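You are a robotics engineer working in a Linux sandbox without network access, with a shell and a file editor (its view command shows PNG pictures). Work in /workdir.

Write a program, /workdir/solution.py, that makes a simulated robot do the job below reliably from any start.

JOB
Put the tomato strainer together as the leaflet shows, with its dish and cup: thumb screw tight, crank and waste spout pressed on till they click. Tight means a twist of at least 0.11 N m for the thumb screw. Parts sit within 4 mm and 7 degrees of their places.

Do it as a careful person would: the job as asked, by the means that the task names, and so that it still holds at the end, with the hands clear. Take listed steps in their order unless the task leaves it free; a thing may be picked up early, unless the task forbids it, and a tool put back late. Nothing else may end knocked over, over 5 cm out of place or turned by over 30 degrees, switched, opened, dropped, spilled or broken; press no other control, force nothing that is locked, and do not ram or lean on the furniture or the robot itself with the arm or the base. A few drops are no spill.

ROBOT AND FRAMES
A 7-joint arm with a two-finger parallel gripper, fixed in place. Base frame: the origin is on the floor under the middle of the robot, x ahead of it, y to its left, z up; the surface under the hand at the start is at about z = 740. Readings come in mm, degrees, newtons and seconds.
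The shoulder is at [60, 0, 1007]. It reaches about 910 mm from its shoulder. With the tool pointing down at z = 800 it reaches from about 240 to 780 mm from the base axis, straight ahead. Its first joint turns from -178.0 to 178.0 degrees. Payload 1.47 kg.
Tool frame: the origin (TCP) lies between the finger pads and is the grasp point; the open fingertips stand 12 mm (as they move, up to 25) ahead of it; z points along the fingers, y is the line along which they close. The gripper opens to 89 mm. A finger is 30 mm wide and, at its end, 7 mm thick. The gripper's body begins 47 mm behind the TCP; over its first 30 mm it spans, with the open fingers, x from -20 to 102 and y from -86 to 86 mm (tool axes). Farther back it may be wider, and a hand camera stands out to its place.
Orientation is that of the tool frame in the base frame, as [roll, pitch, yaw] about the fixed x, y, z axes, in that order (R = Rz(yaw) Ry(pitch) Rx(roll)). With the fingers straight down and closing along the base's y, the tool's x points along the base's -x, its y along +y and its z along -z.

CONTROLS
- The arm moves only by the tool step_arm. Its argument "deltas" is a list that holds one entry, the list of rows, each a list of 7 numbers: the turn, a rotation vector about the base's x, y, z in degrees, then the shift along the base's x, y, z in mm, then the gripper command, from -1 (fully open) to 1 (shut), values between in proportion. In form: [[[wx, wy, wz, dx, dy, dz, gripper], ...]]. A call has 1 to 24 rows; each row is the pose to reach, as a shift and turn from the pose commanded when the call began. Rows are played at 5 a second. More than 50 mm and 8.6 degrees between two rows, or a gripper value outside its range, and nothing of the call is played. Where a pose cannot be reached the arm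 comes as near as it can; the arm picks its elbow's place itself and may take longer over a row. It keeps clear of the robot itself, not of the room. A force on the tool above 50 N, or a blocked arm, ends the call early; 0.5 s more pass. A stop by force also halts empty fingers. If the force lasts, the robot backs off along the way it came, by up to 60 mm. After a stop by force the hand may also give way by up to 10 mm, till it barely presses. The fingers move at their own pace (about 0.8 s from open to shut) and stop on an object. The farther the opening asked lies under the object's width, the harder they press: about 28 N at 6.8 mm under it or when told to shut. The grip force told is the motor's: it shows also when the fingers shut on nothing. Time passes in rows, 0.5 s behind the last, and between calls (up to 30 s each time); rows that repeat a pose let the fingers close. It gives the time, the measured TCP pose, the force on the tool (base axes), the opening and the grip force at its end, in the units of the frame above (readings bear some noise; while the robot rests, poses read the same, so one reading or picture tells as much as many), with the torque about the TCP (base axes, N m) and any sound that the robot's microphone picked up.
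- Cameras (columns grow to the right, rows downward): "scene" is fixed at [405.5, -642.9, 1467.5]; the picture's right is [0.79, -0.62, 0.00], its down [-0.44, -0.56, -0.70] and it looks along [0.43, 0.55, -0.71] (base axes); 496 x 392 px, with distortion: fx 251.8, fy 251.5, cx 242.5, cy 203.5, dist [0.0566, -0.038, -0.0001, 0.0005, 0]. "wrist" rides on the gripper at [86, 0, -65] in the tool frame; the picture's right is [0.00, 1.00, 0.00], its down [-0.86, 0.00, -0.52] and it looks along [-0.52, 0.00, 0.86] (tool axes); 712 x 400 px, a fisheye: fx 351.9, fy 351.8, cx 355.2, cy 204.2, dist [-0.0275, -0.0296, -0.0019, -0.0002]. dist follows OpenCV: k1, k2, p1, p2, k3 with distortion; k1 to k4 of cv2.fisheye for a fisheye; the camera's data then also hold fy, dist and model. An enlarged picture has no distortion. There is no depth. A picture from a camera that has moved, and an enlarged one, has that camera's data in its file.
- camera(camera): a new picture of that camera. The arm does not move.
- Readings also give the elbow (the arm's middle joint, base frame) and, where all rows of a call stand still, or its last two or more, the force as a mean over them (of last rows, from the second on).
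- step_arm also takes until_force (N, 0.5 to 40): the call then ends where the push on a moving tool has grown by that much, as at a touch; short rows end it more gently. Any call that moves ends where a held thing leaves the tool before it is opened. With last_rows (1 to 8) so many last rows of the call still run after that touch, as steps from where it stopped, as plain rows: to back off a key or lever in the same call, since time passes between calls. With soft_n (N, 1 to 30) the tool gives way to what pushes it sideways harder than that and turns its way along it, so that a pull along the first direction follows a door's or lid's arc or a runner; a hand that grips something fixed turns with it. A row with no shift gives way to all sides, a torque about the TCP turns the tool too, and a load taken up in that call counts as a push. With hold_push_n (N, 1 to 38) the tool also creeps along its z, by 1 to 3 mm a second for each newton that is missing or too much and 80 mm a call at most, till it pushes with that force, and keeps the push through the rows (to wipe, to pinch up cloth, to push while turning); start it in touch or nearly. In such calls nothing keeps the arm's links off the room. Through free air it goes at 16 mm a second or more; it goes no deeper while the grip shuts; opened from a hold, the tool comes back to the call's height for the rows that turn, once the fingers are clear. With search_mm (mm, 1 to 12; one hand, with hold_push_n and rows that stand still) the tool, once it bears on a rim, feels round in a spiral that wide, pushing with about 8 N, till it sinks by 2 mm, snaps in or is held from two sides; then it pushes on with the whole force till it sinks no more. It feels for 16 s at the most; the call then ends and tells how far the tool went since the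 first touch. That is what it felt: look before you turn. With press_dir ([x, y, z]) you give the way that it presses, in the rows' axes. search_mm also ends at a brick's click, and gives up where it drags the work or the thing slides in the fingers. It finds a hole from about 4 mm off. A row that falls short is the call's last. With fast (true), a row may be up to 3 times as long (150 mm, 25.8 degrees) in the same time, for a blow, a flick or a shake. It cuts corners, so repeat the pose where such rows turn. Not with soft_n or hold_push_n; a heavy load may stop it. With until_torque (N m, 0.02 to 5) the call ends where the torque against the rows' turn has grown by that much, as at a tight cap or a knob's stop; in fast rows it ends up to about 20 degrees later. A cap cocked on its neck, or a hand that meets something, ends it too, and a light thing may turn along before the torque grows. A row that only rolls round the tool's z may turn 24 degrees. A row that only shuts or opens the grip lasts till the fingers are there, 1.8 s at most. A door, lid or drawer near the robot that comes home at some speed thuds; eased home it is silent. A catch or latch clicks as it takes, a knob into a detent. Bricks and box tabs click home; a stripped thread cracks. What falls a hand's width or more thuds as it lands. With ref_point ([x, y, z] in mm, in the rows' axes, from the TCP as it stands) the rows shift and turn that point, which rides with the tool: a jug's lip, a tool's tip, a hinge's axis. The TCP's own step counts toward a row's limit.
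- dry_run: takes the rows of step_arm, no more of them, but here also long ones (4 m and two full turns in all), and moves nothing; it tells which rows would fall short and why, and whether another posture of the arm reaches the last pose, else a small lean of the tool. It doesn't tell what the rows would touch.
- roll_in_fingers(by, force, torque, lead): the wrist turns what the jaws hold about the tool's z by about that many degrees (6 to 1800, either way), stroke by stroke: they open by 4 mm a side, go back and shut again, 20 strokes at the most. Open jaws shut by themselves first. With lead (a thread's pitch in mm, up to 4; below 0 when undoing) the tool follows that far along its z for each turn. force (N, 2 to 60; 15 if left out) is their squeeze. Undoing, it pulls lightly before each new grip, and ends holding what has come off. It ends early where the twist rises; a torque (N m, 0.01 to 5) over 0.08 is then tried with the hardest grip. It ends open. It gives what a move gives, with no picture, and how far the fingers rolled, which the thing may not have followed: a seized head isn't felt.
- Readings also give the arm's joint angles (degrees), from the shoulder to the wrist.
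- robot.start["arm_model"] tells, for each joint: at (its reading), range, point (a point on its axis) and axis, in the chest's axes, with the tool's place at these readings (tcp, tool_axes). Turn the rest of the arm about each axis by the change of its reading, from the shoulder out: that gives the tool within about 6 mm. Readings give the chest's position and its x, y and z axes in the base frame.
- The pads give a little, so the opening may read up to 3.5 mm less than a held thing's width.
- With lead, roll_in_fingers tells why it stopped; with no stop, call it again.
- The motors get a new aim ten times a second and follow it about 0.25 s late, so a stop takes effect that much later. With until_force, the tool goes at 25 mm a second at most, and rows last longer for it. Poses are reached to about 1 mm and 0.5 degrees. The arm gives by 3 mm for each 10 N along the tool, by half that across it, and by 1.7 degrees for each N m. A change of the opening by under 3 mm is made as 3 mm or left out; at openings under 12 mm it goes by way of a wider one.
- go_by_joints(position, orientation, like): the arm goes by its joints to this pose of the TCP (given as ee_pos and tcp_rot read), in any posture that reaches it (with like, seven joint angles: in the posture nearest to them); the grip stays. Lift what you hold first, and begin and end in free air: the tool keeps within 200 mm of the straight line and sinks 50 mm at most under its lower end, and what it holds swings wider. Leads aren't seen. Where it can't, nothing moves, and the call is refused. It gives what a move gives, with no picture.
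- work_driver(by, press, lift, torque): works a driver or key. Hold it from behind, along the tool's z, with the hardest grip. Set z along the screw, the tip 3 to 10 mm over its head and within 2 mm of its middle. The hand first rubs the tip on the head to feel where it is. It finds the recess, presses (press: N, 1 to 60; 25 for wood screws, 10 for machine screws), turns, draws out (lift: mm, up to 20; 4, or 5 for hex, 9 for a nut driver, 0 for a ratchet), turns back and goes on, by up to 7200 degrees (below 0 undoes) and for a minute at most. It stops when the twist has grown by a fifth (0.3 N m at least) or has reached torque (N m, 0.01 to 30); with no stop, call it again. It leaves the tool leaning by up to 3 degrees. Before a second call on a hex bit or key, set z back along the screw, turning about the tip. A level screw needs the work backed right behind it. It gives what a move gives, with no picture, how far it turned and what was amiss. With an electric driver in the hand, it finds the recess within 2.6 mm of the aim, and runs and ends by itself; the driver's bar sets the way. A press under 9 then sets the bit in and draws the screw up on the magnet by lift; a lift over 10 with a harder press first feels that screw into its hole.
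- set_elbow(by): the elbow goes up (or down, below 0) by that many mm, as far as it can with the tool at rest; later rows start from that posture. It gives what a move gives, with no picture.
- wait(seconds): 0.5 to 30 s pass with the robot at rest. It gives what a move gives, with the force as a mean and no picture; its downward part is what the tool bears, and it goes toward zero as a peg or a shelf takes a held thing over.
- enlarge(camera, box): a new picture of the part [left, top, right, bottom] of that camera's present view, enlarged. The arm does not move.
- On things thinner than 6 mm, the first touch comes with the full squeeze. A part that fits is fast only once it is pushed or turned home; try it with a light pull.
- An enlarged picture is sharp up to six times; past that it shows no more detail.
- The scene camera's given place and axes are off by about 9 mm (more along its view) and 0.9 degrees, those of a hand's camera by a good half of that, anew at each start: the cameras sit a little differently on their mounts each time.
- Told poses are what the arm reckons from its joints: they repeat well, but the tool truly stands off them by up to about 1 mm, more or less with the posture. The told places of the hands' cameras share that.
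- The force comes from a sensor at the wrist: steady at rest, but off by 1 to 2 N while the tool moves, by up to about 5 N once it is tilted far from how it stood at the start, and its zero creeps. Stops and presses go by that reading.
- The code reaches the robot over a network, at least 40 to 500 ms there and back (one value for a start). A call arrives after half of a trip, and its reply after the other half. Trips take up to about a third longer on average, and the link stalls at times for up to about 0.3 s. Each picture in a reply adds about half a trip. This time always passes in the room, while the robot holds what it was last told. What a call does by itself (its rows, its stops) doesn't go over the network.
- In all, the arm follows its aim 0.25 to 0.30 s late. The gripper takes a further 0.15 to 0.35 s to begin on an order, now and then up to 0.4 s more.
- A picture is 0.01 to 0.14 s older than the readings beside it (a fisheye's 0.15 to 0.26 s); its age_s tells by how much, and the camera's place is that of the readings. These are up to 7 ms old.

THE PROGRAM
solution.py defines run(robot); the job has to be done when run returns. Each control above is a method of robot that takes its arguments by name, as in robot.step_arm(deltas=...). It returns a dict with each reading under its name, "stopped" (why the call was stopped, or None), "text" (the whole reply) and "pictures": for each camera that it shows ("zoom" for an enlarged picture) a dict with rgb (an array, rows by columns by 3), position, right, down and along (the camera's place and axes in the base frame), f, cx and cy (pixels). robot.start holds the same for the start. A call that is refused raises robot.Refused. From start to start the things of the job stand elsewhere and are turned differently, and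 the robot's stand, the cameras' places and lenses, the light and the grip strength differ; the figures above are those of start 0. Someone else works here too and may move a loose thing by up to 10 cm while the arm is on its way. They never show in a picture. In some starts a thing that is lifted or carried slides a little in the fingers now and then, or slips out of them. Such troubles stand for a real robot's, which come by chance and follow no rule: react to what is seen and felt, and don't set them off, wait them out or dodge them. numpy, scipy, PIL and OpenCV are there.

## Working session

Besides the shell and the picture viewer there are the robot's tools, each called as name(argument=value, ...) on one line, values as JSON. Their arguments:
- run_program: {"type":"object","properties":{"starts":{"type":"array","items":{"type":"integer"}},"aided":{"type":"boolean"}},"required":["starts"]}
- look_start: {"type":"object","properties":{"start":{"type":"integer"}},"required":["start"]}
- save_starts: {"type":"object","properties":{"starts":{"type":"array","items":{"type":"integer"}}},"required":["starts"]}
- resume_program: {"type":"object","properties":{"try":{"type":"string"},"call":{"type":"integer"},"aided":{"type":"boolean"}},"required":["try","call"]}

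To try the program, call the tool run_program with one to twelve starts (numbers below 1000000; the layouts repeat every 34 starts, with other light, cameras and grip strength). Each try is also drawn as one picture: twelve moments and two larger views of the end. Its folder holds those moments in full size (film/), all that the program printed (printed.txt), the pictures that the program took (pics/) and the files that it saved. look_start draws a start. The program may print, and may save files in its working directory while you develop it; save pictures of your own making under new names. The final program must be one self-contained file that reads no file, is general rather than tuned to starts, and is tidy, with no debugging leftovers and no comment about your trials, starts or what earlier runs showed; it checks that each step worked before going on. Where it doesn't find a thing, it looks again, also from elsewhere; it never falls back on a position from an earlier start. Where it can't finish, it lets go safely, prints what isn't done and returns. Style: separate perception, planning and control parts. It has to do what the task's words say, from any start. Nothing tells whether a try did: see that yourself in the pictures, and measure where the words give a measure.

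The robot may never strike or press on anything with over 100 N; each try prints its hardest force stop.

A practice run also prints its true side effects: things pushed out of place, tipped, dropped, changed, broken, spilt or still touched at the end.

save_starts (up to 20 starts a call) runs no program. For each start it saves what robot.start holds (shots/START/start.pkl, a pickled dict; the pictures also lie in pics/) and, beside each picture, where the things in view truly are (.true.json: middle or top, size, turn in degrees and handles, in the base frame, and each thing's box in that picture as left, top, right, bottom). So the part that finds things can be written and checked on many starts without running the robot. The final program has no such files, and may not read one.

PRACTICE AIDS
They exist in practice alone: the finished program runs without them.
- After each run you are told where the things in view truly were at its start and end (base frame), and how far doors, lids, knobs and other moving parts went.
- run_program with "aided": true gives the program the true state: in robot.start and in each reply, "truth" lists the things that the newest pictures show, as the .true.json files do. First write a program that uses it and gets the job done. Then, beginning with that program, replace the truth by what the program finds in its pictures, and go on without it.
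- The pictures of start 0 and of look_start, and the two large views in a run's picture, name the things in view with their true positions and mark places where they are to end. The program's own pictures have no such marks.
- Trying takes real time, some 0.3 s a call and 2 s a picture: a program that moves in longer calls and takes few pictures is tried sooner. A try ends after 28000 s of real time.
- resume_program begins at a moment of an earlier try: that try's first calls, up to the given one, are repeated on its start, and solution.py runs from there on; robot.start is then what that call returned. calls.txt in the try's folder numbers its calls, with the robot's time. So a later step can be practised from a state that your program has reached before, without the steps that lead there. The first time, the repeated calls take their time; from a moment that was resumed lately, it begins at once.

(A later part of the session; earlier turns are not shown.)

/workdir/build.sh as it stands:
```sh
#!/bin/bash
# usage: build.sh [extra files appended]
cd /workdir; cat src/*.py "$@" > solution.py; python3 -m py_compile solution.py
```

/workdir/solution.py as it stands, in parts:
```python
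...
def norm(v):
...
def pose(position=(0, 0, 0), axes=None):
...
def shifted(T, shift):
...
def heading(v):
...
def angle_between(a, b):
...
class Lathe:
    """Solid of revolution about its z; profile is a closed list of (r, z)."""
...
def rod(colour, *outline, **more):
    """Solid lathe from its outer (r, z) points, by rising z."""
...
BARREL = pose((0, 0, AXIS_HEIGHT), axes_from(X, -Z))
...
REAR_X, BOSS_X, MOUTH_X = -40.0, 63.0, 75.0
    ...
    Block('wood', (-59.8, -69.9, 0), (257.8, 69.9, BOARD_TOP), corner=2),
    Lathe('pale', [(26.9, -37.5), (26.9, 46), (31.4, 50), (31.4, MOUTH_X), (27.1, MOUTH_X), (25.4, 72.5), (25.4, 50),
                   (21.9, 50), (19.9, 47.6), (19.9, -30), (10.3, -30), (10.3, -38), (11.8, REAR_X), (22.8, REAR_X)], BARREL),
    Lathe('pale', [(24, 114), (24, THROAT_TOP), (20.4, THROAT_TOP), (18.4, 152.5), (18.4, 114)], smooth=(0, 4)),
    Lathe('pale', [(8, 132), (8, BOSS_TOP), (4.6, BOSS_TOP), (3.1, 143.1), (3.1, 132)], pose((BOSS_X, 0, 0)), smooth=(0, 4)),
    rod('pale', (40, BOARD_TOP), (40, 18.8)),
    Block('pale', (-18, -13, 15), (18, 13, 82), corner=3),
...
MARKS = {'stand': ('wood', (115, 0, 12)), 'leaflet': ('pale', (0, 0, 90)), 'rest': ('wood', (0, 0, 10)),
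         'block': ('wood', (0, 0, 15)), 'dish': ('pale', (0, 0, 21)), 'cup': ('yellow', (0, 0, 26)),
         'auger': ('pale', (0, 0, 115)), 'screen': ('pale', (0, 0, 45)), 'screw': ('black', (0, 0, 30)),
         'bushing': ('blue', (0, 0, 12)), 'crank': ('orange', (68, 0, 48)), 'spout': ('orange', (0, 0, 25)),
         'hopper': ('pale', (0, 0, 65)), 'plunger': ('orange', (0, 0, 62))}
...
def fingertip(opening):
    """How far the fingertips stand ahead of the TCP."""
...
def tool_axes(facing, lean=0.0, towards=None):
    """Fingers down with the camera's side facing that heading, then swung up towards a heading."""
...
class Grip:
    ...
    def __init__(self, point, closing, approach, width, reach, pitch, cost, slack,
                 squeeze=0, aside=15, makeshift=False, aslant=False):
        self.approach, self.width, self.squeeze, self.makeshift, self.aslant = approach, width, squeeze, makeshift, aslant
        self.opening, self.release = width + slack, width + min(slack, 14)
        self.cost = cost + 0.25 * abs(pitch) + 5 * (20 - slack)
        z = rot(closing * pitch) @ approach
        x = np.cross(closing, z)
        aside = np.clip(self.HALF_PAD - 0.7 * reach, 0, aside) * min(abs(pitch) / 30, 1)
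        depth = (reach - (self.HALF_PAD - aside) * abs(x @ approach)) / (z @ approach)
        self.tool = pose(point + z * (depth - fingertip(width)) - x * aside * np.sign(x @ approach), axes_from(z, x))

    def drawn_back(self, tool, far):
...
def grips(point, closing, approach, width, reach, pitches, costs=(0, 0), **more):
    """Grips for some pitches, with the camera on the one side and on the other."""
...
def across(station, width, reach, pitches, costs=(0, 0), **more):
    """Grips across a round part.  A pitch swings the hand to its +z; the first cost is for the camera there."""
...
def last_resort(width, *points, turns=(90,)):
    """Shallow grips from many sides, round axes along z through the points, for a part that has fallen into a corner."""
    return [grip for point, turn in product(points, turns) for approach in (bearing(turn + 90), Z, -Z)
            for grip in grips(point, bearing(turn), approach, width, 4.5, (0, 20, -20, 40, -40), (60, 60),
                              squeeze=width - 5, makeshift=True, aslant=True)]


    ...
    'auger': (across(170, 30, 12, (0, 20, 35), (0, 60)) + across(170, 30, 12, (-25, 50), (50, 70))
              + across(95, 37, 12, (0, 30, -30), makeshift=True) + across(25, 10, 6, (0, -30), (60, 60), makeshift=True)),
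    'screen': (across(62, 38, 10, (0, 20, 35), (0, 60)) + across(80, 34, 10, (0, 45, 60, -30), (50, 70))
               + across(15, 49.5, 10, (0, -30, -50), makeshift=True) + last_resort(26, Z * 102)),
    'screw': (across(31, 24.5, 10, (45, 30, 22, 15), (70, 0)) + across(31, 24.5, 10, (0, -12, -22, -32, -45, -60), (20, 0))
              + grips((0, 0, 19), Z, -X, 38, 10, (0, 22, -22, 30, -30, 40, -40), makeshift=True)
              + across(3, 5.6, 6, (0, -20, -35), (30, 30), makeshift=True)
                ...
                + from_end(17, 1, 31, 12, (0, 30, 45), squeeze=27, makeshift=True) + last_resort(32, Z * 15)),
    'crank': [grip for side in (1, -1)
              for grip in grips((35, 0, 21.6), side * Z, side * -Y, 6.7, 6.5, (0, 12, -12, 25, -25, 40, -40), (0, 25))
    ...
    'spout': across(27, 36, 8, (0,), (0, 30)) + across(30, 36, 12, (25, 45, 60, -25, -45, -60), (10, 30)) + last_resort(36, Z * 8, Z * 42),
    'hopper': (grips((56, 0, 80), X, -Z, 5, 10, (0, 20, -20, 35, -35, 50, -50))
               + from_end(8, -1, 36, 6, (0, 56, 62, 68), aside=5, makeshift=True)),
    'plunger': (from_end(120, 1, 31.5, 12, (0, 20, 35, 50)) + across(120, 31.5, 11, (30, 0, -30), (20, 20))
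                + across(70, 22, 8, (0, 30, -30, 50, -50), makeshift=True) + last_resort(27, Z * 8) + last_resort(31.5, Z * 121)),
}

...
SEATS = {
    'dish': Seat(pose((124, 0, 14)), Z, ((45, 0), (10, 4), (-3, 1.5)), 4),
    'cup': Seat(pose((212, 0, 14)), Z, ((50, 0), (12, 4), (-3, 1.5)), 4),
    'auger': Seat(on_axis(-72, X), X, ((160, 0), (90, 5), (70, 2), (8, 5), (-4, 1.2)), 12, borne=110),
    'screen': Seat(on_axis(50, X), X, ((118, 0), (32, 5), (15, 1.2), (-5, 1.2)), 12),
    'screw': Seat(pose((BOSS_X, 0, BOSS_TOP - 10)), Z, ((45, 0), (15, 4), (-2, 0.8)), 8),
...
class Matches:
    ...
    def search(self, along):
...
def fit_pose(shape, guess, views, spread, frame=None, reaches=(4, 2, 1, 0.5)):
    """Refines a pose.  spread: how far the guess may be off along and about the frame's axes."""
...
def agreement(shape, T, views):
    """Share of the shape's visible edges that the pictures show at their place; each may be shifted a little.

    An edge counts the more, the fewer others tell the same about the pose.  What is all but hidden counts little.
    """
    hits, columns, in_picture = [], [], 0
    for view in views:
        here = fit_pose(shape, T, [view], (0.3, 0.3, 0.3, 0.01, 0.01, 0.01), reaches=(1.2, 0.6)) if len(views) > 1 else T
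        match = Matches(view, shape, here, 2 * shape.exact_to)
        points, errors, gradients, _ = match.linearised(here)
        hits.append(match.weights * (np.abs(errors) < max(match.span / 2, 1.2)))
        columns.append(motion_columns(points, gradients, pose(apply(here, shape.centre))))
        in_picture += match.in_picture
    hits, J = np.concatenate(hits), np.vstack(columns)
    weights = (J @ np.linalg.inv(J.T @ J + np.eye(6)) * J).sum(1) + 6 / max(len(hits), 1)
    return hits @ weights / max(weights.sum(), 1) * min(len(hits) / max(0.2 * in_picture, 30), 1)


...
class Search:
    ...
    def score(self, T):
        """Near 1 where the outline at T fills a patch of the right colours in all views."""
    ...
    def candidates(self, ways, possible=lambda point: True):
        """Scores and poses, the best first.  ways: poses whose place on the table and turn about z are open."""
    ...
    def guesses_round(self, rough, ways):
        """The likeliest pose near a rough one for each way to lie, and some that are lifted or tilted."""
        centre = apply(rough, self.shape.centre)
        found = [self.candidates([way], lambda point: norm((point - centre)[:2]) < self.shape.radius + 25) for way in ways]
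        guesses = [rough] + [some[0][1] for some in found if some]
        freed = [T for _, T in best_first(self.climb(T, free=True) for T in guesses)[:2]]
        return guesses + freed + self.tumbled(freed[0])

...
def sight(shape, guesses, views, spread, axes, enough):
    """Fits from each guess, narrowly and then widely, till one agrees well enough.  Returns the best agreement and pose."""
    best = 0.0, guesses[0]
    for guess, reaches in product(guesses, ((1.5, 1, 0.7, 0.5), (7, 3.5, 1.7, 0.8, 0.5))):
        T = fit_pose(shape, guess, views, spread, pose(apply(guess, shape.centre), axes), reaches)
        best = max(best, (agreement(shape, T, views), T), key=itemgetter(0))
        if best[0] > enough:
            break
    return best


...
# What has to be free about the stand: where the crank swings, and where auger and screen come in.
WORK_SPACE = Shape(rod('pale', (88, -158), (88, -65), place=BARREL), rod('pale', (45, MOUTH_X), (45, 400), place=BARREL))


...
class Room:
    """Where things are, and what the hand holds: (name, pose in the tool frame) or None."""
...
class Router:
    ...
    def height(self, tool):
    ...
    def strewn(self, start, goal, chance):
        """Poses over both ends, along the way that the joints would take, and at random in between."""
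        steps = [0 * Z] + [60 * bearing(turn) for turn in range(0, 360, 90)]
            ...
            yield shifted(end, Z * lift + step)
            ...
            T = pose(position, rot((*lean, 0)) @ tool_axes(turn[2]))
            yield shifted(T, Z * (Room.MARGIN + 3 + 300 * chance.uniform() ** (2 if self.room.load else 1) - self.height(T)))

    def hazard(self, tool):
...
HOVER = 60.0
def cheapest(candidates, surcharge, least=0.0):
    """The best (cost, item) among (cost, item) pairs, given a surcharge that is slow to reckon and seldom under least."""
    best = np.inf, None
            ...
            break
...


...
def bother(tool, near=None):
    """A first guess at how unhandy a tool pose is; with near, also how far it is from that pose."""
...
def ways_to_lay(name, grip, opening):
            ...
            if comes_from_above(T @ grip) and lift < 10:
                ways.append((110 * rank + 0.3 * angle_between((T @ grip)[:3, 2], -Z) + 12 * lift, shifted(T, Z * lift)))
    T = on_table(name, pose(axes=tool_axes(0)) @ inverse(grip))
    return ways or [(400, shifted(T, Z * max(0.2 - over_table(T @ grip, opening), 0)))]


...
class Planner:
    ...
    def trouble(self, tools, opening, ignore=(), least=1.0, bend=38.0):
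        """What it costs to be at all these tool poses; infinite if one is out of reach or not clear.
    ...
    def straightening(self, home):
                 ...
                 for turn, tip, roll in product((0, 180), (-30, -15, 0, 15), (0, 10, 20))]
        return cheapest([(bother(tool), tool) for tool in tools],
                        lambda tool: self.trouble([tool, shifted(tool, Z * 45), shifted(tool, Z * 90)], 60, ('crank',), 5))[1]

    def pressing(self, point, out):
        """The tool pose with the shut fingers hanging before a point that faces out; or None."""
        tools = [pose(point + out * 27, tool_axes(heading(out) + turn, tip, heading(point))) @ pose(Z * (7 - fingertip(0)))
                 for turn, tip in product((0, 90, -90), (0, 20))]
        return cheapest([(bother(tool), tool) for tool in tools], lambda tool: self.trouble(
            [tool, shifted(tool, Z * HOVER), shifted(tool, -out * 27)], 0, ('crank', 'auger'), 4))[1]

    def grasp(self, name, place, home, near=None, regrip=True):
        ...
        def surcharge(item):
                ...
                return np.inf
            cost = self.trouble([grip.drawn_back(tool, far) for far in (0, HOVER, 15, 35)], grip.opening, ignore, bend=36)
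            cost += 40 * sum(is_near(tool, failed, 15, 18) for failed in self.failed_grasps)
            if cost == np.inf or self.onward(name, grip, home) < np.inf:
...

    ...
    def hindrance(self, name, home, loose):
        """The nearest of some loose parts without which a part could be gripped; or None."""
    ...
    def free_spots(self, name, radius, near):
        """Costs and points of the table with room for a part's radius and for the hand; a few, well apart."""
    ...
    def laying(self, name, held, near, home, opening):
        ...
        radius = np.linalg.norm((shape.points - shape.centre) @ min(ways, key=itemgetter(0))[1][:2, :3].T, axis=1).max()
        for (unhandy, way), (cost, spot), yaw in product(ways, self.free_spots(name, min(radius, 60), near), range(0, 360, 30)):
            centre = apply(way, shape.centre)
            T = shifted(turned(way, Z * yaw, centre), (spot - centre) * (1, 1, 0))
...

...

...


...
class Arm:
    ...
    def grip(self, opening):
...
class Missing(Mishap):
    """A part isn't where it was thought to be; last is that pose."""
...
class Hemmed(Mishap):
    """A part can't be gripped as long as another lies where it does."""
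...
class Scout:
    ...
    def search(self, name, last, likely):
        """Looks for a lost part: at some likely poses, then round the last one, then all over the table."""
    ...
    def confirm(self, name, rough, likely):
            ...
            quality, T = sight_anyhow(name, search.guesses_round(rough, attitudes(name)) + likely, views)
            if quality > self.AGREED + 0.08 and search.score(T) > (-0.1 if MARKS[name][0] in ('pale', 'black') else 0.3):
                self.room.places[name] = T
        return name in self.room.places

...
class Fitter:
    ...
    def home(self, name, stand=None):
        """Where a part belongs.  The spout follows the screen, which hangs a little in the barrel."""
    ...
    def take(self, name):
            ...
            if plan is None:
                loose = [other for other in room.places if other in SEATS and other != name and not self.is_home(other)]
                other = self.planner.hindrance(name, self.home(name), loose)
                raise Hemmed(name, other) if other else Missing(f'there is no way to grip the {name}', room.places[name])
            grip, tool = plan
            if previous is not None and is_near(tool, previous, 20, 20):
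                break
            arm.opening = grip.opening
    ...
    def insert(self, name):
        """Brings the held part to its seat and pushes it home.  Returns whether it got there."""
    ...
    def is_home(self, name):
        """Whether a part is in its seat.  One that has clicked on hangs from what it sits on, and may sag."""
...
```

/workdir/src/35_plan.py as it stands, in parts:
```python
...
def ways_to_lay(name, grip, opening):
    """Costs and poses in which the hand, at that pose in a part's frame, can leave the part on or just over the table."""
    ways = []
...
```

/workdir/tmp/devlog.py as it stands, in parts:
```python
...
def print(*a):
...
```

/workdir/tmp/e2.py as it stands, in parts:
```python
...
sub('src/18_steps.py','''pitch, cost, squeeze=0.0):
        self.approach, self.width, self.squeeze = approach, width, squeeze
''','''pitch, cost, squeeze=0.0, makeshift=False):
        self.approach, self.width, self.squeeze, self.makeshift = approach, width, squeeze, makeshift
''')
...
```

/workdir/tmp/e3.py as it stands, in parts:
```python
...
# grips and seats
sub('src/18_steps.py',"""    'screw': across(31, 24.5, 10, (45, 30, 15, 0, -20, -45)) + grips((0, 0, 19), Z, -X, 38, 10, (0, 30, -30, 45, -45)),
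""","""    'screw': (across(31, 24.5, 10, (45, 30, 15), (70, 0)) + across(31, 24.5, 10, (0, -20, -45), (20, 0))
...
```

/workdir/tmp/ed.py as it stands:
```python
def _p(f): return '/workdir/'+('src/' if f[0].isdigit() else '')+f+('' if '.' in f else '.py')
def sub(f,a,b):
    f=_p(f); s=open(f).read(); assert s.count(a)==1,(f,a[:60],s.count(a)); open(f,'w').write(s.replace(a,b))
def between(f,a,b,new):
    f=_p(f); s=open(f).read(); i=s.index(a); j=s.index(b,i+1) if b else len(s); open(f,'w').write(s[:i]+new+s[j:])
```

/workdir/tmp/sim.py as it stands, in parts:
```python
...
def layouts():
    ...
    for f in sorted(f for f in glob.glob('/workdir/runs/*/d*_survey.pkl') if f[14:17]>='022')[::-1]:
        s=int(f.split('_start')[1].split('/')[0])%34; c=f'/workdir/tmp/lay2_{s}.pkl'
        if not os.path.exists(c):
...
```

```bash
cd /workdir/tmp && cp -r ../src ../src_bak29 && cat > /tmp/e6.py <<'EOF'
import sys; sys.path.insert(0,'/workdir/tmp')
from ed import *
between('15_parts',"    Lathe('pale', [(26.9, -37.5)","    Lathe('pale', [(24, 114)","""    Lathe('pale', [(26.9, -37.5), (26.9, 46), (31.4, 50), (31.4, MOUTH_X), (27.1, MOUTH_X), (25.4, 72.5),
                   (25.4, 50), (21.9, 50), (19.9, 47.6), (19.9, -30), (10.3, -30), (10.3, -38), (11.8, REAR_X),
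                   (22.8, REAR_X)], BARREL),
""")
sub('15_parts',"(3.1, 132)], pose((BOSS_X, 0, 0)), smooth=(0, 4)),","(3.1, 132)],\n          pose((BOSS_X, 0, 0)), smooth=(0, 4)),")
sub('18_steps',"""        self.approach, self.width, self.squeeze, self.makeshift, self.aslant = approach, width, squeeze, makeshift, aslant
""","""        self.approach, self.width, self.squeeze = approach, width, squeeze
        self.makeshift, self.aslant = makeshift, aslant
""")
sub('18_steps','"""Shallow grips from many sides, round axes along z through the points, for a part that has fallen into a corner."""','"""Shallow grips from many sides, round axes along z through the points, for a part that lies in a corner."""')
sub('18_steps',"""(0, 30, -30), makeshift=True) + across(25, 10, 6, (0, -30), (60, 60), makeshift=True)),""","""(0, 30, -30), makeshift=True)
              + across(25, 10, 6, (0, -30), (60, 60), makeshift=True)),""")
sub('18_steps',"""(70, 0)) + across(31, 24.5, 10, (0, -12""","""(70, 0))
              + across(31, 24.5, 10, (0, -12""")
between('18_steps',"    'crank': [grip for side","    'hopper': (grips(","""    'crank': (grips((35, 0, 21.6), Z, -Y, 6.7, 6.5, (0, 12, -12, 25, -25, 40, -40), (0, 25))
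              + grips((68, 0, 48), X, -Y, 22, 7, (0, 30, -30), makeshift=True)
              + grips((0, 0, 1), X, -Y, 22, 7, (0,), (30, 30), makeshift=True)
              + grips((35, 0, 21.6), -Z, Y, 6.7, 6.5, (0, 12, -12, 25, -25, 40, -40), (0, 25))
              + grips((68, 0, 48), X, Y, 22, 7, (0, 30, -30), makeshift=True)
              + grips((0, 0, 1), X, Y, 22, 7, (0,), (30, 30), makeshift=True)
              + last_resort(22, (68, 0, 58), Z * 8, turns=range(0, 360, 30))),
    'spout': (across(27, 36, 8, (0,), (0, 30)) + across(30, 36, 12, (25, 45, 60, -25, -45, -60), (10, 30))
              + last_resort(36, Z * 8, Z * 42)),
""")
sub('18_steps',"(0, 30, -30, 50, -50), makeshift=True) + last_resort(27, Z * 8)","(0, 30, -30, 50, -50), makeshift=True)\n                + last_resort(27, Z * 8)")
sub('20_view',"""        here = fit_pose(shape, T, [view], (0.3, 0.3, 0.3, 0.01, 0.01, 0.01), reaches=(1.2, 0.6)) if len(views) > 1 else T
""","""        here = T
        if len(views) > 1:
            here = fit_pose(shape, T, [view], (0.3, 0.3, 0.3, 0.01, 0.01, 0.01), reaches=(1.2, 0.6))
""")
sub('25_find',"""        found = [self.candidates([way], lambda point: norm((point - centre)[:2]) < self.shape.radius + 25) for way in ways]
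""","""        found = [self.candidates([way], lambda point: norm((point - centre)[:2]) < self.shape.radius + 25)
                 for way in ways]
""")
sub('25_find','"""Fits from each guess, narrowly and then widely, till one agrees well enough.  Returns the best agreement and pose."""','"""The best agreement and pose of fits from each guess, narrow and then wide, up to one that is good enough."""')
sub('32_room',"rod('pale', (88, -65), place" if 0 else "(88, -65), place=BARREL), rod(","(88, -65), place=BARREL),\n                   rod(")
sub('33_route',"""            yield shifted(T, Z * (Room.MARGIN + 3 + 300 * chance.uniform() ** (2 if self.room.load else 1) - self.height(T)))
""","""            height = Room.MARGIN + 3 + 300 * chance.uniform() ** (2 if self.room.load else 1)
            yield shifted(T, Z * (height - self.height(T)))
""")
sub('35_plan','"""The best (cost, item) among (cost, item) pairs, given a surcharge that is slow to reckon and seldom under least."""','"""The best of some (cost, item) pairs, given a surcharge that is slow to reckon and seldom under least."""')
sub('35_plan',"""                ways.append((110 * rank + 0.3 * angle_between((T @ grip)[:3, 2], -Z) + 12 * lift, shifted(T, Z * lift)))
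""" if 0 else """                ways.append((110 * rank + 0.3 * angle_between((T @ grip)[:3, 2], -Z) + 12 * lift, shifted(T, Z * lift)))
""","""                cost = 110 * rank + 0.3 * angle_between((T @ grip)[:3, 2], -Z) + 12 * lift
                ways.append((cost, shifted(T, Z * lift)))
""")
sub('35_plan',"""        return cheapest([(bother(tool), tool) for tool in tools],
                        lambda tool: self.trouble([tool, shifted(tool, Z * 45), shifted(tool, Z * 90)], 60, ('crank',), 5))[1]
""","""        return cheapest([(bother(tool), tool) for tool in tools], lambda tool: self.trouble(
            [tool, shifted(tool, Z * 45), shifted(tool, Z * 90)], 60, ('crank',), 5))[1]
""")
sub('35_plan',"""        tools = [pose(point + out * 27, tool_axes(heading(out) + turn, tip, heading(point))) @ pose(Z * (7 - fingertip(0)))
                 for turn""","""        tools = [pose(point + out * 27, tool_axes(heading(out) + turn, tip, heading(point)))
                 @ pose(Z * (7 - fingertip(0))) for turn""")
sub('35_plan',"""            cost = self.trouble([grip.drawn_back(tool, far) for far in (0, HOVER, 15, 35)], grip.opening, ignore, bend=36)
""","""            way_down = [grip.drawn_back(tool, far) for far in (0, HOVER, 15, 35)]
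            cost = self.trouble(way_down, grip.opening, ignore, bend=36)
""")
sub('35_plan',"""        for (unhandy, way), (cost, spot), yaw in product(ways, self.free_spots(name, min(radius, 60), near), range(0, 360, 30)):
""","""        spots = self.free_spots(name, min(radius, 60), near)
        for (unhandy, way), (cost, spot), yaw in product(ways, spots, range(0, 360, 30)):
""")
sub('50_hand',"""            if quality > self.AGREED + 0.08 and search.score(T) > (-0.1 if MARKS[name][0] in ('pale', 'black') else 0.3):
""","""            least_score = -0.1 if MARKS[name][0] in ('pale', 'black') else 0.3
            if quality > self.AGREED + 0.08 and search.score(T) > least_score:
""")
sub('60_job',"""                loose = [other for other in room.places if other in SEATS and other != name and not self.is_home(other)]
                other = self.planner.hindrance(name, self.home(name), loose)
                raise Hemmed(name, other) if other else Missing(f'there is no way to grip the {name}', room.places[name])
""","""                loose = [other for other in room.places if other in SEATS and other != name and not self.is_home(other)]
                other = self.planner.hindrance(name, self.home(name), loose)
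                if other:
                    raise Hemmed(name, other)
                raise Missing(f'there is no way to grip the {name}', room.places[name])
""")
EOF
python3 /tmp/e6.py; cd ..; awk 'length>120{print FILENAME":"FNR": "length}' src/*.py; python3 - <<'EOF'
import glob,numpy as np
def load(d):
    g={}
    for f in sorted(glob.glob(d+'/*.py')): exec(open(f).read(),g)
    return g
a,b=load('src_bak29'),load('src')
for n in a['GRIPS']:
    A,B=a['GRIPS'][n],b['GRIPS'][n]; print(n,len(A),len(B),all(np.allclose(x.tool,y.tool) and x.cost==y.cost and x.makeshift==y.makeshift for x,y in zip(A,B)),end='; ')
print(np.allclose(a['STAND'].points,b['STAND'].points))
EOF
./build.sh; sed -n '/^class Fitter/,/^class Job/p' solution.py | sed -n '105,200p'
```

```text
src/35_plan.py:44: 122
dish 40 40 True; cup 40 40 True; auger 40 40 True; screen 100 100 True; screw 148 148 True; bushing 128 128 True; crank 1528 1528 True; spout 148 148 True; hopper 44 44 True; plunger 168 168 True; True
        quality = scout.inspect_load()
        if self.is_on_its_way(name, arm.tool @ self.room.load[1]):
            if self.push_on(name):
                return True
            self.back_out(name)
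            arm.shift(above(out))
        tool = self.seating(name)
        if tool is None or not quality or self.grip.makeshift:
            return False
        scout.go(shifted(tool, out * seat.lead + above(out)))
        stand = scout.stand_from_here(apply(self.home(name), seat.borne))
        across_way = axes_from(out, stand[:3, 1])[:, :2]
        for nudge in self.NUDGES:
            for _ in range(3):
                tool = self.seating(name, stand, near=tool)
                if tool is not None:
                    arm.settle(shifted(tool, out * seat.lead))
                    held = self.room.load[1]
                    quality = scout.inspect_load()
                if tool is None or not quality:
                    arm.shift(above(out))
                    return False
                if is_near(held, self.room.load[1], 3, 3):
                    break
            tool = shifted(tool @ held @ inverse(self.room.load[1]), across_way @ nudge)
            if self.push_home(name, tool, seat.lead):
                return True
            met_nothing = (arm.tool - tool)[:3, 3] @ out < 1
            self.back_out(name)
            if met_nothing:
                break
        arm.shift(above(out))
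        return False

    def back_out(self, name):
        """Draws the held part out of its seat's mouth.  After a firm push, that takes more than one move."""
        for _ in range(4):
            self.scout.check_load()
            left = SEATS[name].lead - self.offsets(name, self.arm.tool @ self.room.load[1])[0]
            if left > 1.5:
                self.arm.shift(self.way_out(name) * left, stride=5, until_force=20)

    def push_on(self, name, turn=0.0):
        """Pushes a held part that is on its way in home from where it is, turned about that way."""
        tool = self.seating(name, near=self.arm.tool)
        if tool is None or turn_between(tool, self.arm.tool) > 20:
            return False
        lead = max(self.offsets(name, self.arm.tool @ self.room.load[1])[0], 2)
        return self.push_home(name, turned(tool, self.way_out(name) * turn, self.home(name)[:3, 3]), lead)

    def push_home(self, name, tool, lead):
        """Goes the last lead mm to the tool pose, gently.  Returns whether the part is home, with its click."""
        arm, seat, out = self.arm, SEATS[name], self.way_out(name)
        rows = path_through([arm.tool, shifted(tool, out * lead)], 2, 2)
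        for end, stride in seat.legs[1:]:
            if end < lead:
                rows += path_through([rows[-1], shifted(tool, out * end)], stride)
        self.push(name, rows, until_force=seat.push)
        if (arm.tool - tool)[:3, 3] @ out > (6 if seat.snaps else 2.2):
            return False
        for _ in range(4):
            if self.lacks_click(name) and arm.force @ out < 22:
                self.push(name, path_through([arm.tool, shifted(arm.tool, -out * 3)], 1), until_force=12)
        return not self.lacks_click(name)

    def push(self, name, rows, until_force):
        """Moves the held part, and listens for its click."""
        self.arm.heard = ''
        self.arm.follow(rows, until_force=until_force)
        if self.arm.heard_click:
            self.clicked.add(name)
        self.scout.check_load()

    def lacks_click(self, name):
        return SEATS[name].snaps and name not in self.clicked

    def is_home(self, name):
        """Whether a part is in its seat.  One that has clicked on hangs from what it sits on, and may sag."""
        out, aside, tilt = self.offsets(name, self.room.places[name])
        if name in ('dish', 'cup') and out > 1 and tilt > 2.2:
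            return False  # it stands on one of the ribs round its place
        return np.hypot(max(out, 0) if name == 'screw' else out, aside) < (6 if SEATS[name].snaps else 3) and tilt < 6

    def look_at_seat(self, name, lean):
        """A picture of a part at the stand, taken from the robot's side."""
        distance = 150 + 1.3 * SHAPES[name].radius
        self.scout.face(self.room.centre(name), distance, heading(self.room.places['stand'][:3, 1]), lean)
        return self.scout.picture_of(name)

    def measure(self, name, views):
        """Notes the place of a part at the stand."""
        quality, T = sight_seated(name, self.room.places[name], views)
        if quality > Scout.AGREED:
            self.room.places[name] = T
        return quality > Scout.AGREED
```

```bash
cd /workdir && sed -n 44p src/35_plan.py; python3 - <<'EOF'
import sys; sys.path.insert(0,'/workdir/tmp')
from ed import *
sub('35_plan','"""Costs and poses in which the hand, at that pose in a part\'s frame, can leave the part on or just over the table."""','"""Costs and poses in which the hand, at that pose in a part\'s frame, can leave it on or just over the table."""')
EOF
./build.sh tmp/devlog.py; cat > tmp/score.py <<'EOF'
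# python3 tmp/score.py 044  -> one line per start from the dev logs
import glob,re,sys
for f in sorted(glob.glob(f'/workdir/runs/{sys.argv[1]}_start*/log.txt')):
    L=open(f).read().splitlines()
    tr=[l.split('PRINT ')[1][:70] for l in L if 'PRINT' in l and 'in its place' not in l]
    lev=[l.split('levelled')[1].strip() for l in L if 'levelled' in l]
    ns=sum('seated spout' in l for l in L)
    pf=[re.search(r'push (\w+)',l).group(1) for l in L if re.search(r'push \w+ False',l)]
    odd=[l[:110] for l in L if 'SHORT' in l or 'SWING off' in l or 'REFUSED' in l or 'blocked' in l or 'above' in l or 'thud' in l or 'crack' in l or 'pop' in l]
    print(f.split('/')[-2],L[-1].split(']')[0],'failed pushes',pf,'lays',sum(' laying ' in l for l in L),'spout',ns,lev,tr)
    for o in odd[:4]: print('     ',o)
EOF
python3 tmp/score.py 041
```

```text
    """Costs and poses in which the hand, at that pose in a part's frame, can leave the part on or just over the table."""
041_start35 [354 910s failed pushes ['dish'] lays 1 spout 2 ['True [ 0.2  0.6 -2.8]'] ['The strainer is put together.']
      [132 288s]    SHORT [670.  57. 858.] lean 2>90 face -90 got [670.  53. 858.] lean 1>86 face -90 [ 15.  34. -14
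      [134 293s]    SHORT [670.  53. 918.] lean 1>86 face -90 got [669.  58. 918.] lean 1>86 face -90 [ 16.  30. -14
      [240 662s]    SHORT [700. 244. 931.] lean 15>-2 face -0 got [700. 241. 933.] lean 15>-3 face -0 [ 17.  34.   7
041_start36 [326 717s failed pushes [] lays 0 spout 2 ['True [ 0.7  0.2 -1.1]'] ['The strainer is put together.']
      [101 181s]    SHORT [620. 122. 916.] lean 2>109 face -90 got [620. 128. 917.] lean 2>102 face -90 [ 15.  22.  
      [123 218s]    SHORT [620. 112. 858.] lean 0>90 face -90 got [620. 108. 858.] lean 0>-45 face -90 [ 15.  26.  -
      [125 222s]    SHORT [620. 108. 918.] lean 0>-45 face -90 got [619. 114. 918.] lean 0>37 face -90 [ 16.  21.  -
      [216 520s]    SHORT [649. 294. 931.] lean 16>-1 face 0 got [649. 289. 933.] lean 15>-4 face 0 [36. 29. -9. 88.
041_start38 [414 1012s failed pushes [] lays 0 spout 2 ['True [ 1.1  0.2 -1.3]'] ['Trouble with the screen: the screen slipped out of the fingers.', 'Trouble with the crank: the crank slipped out of the fingers.', 'Trouble with the crank: the crank is not where it was.', 'The strainer is put together.']
      [100 216s]    SHORT [620. 122. 915.] lean 2>101 face -90 got [620. 129. 917.] lean 3>99 face -90 [ 20.  23. -1
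      [148 320s]    SHORT [620. 114. 859.] lean 0>90 face -90 got [620. 108. 859.] lean 0>45 face -90 [ -1.  26.  14
      [150 325s]    SHORT [620. 108. 919.] lean 0>0 face -90 got [619. 115. 919.] lean 0>0 face -90 [ -1.  22.  15. 
      [297 768s]    SHORT [649. 293. 931.] lean 15>-0 face 0 got [650. 287. 932.] lean 15>-3 face 0 [ 39.  29. -13. 
041_start39 [431 950s failed pushes [] lays 2 spout 4 ['False [ 1.5  0.1 -3.9]', 'False [ 1.4  0.  -4.4]', 'False [ 1.6 -0.2 -3.6]'] ['Trouble with the bushing: the bushing slipped out of the fingers.', 'Not done: spout.']
      [121 224s]    SHORT [620. 153. 858.] lean 4>90 face -90 got [620. 148. 858.] lean 4>95 face -91 [  4.  27.  11
      [123 229s]    SHORT [620. 147. 918.] lean 4>93 face -91 got [619. 153. 918.] lean 4>88 face -91 [  4.  23.  11
      [286 681s]    SHORT [649. 343. 932.] lean 15>1 face 0 got [650. 338. 932.] lean 15>-1 face 0 [37. 34. -7. 80. 
      [324 756s]    SHORT [622.  97. 859.] lean 1>91 face -89 got [622.  93. 859.] lean 1>108 face -89 [ -6.  27.  1
041_start40 [344 789s failed pushes [] lays 1 spout 2 ['True [ 0.9  0.4 -0.9]'] ['The strainer is put together.']
      [96 183s]    SHORT [620.  22. 916.] lean 1>123 face -90 got [620.  28. 918.] lean 1>116 face -90 [ 9. 20. -7. 
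      [119 225s]    SHORT [620.  13. 859.] lean 0>98 face -90 got [621.   8. 859.] lean 0>90 face -90 [-16.  25.  19
      [121 229s]    SHORT [621.   8. 919.] lean 0>90 face -90 got [620.  15. 919.] lean 1>45 face -90 [-16.  20.  20
      [229 573s]    SHORT [650. 193. 931.] lean 15>0 face 0 got [651. 187. 933.] lean 15>-2 face 0 [ 27.  21.  -9. 1
041_start41 [373 911s failed pushes [] lays 2 spout 2 ['True [ 1.1  0.3 -1.1]'] ['The strainer is put together.']
      [103 214s]    SHORT [670.  21. 916.] lean 3>92 face -90 got [670.  26. 917.] lean 3>90 face -90 [ 2. 30. -0. 8
      [126 258s]    SHORT [670.  13. 859.] lean 0>90 face -90 got [670.   8. 859.] lean 0>-90 face -90 [-10.  34.  1
      [128 263s]    SHORT [670.   8. 919.] lean 0>-90 face -90 got [670.  15. 918.] lean 0>-162 face -90 [-9. 30. 14
      [257 680s]    SHORT [700. 194. 930.] lean 15>-1 face -0 got [700. 189. 932.] lean 15>-4 face -0 [25. 30. -9. 8
041_start44 [322 721s failed pushes [] lays 0 spout 2 ['True [ 1.4 -0.7 -0.8]'] ['The strainer is put together.']
      [97 176s]    SHORT [570.  26. 856.] lean 2>106 face -90 got [570.  22. 856.] lean 2>107 face -90 [  3.  16.  -
      [99 180s]    SHORT [570.  22. 916.] lean 2>107 face -90 got [570.  26. 917.] lean 2>107 face -90 [  4.  11.  -
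      [122 218s]    SHORT [570.  13. 859.] lean 0>90 face -90 got [570.   8. 859.] lean 0>-27 face -90 [  6.  15.  -
      [124 222s]    SHORT [570.   8. 919.] lean 0>-27 face -90 got [570.  15. 919.] lean 0>72 face -90 [  7.  10.  -
041_start45 [348 892s failed pushes [] lays 1 spout 2 ['True [ 0.6 -0.  -1. ]'] ['The strainer is put together.']
      [96 195s]    SHORT [670.  22. 916.] lean 2>166 face -90 got [670.  29. 916.] lean 2>151 face -90 [ 11.  31. -1
      [119 241s]    SHORT [669.  13. 859.] lean 0>-90 face -90 got [670.   8. 859.] lean 0>-90 face -90 [ 6. 33. -6.
      [121 246s]    SHORT [670.   8. 919.] lean 0>-90 face -90 got [670.  14. 919.] lean 0>-90 face -90 [ 6. 30. -7.
      [231 634s]    SHORT [698. 194. 930.] lean 15>0 face 0 got [699. 189. 931.] lean 15>-3 face 0 [24. 30. -8. 86. 
041_start51 [382 846s failed pushes [] lays 1 spout 2 ['True [ 0.6  0.2 -1.7]'] ['Trouble with the screw: there is no way to grip the screw.', 'The strainer is put together.']
      [101 176s]    SHORT [670. 122. 916.] lean 0>-162 face -90 got [670. 128. 917.] lean 0>-180 face -90 [  5.  33.
      [123 214s]    SHORT [670. 112. 859.] lean 0>-90 face -90 got [670. 108. 859.] lean 1>-59 face -90 [ 11.  35.  
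      [125 218s]    SHORT [670. 107. 919.] lean 1>-59 face -90 got [670. 114. 919.] lean 1>-11 face -90 [ 12.  31.  
      [272 645s]    SHORT [700. 293. 930.] lean 15>1 face -0 got [700. 288. 931.] lean 15>-1 face -0 [26. 39. -0. 72
041_start52 [368 883s failed pushes ['hopper'] lays 0 spout 2 ['True [ 0.8  0.3 -1. ]'] ['Trouble with the crank: the crank slipped out of the fingers.', 'The strainer is put together.']
      [96 192s]    SHORT [571. 172. 917.] lean 1>114 face -90 got [569. 178. 919.] lean 1>110 face -90 [ 16.  16.   
      [119 237s]    SHORT [570. 163. 859.] lean 0>89 face -90 got [570. 158. 859.] lean 0>-123 face -90 [  5.  20.  
      [121 241s]    SHORT [570. 158. 919.] lean 0>-123 face -90 got [569. 166. 920.] lean 0>64 face -90 [  5.  15.  
      [241 620s]    SHORT [598. 344. 932.] lean 15>-1 face 0 got [599. 338. 933.] lean 15>-5 face 0 [ 47.  26. -15. 
```

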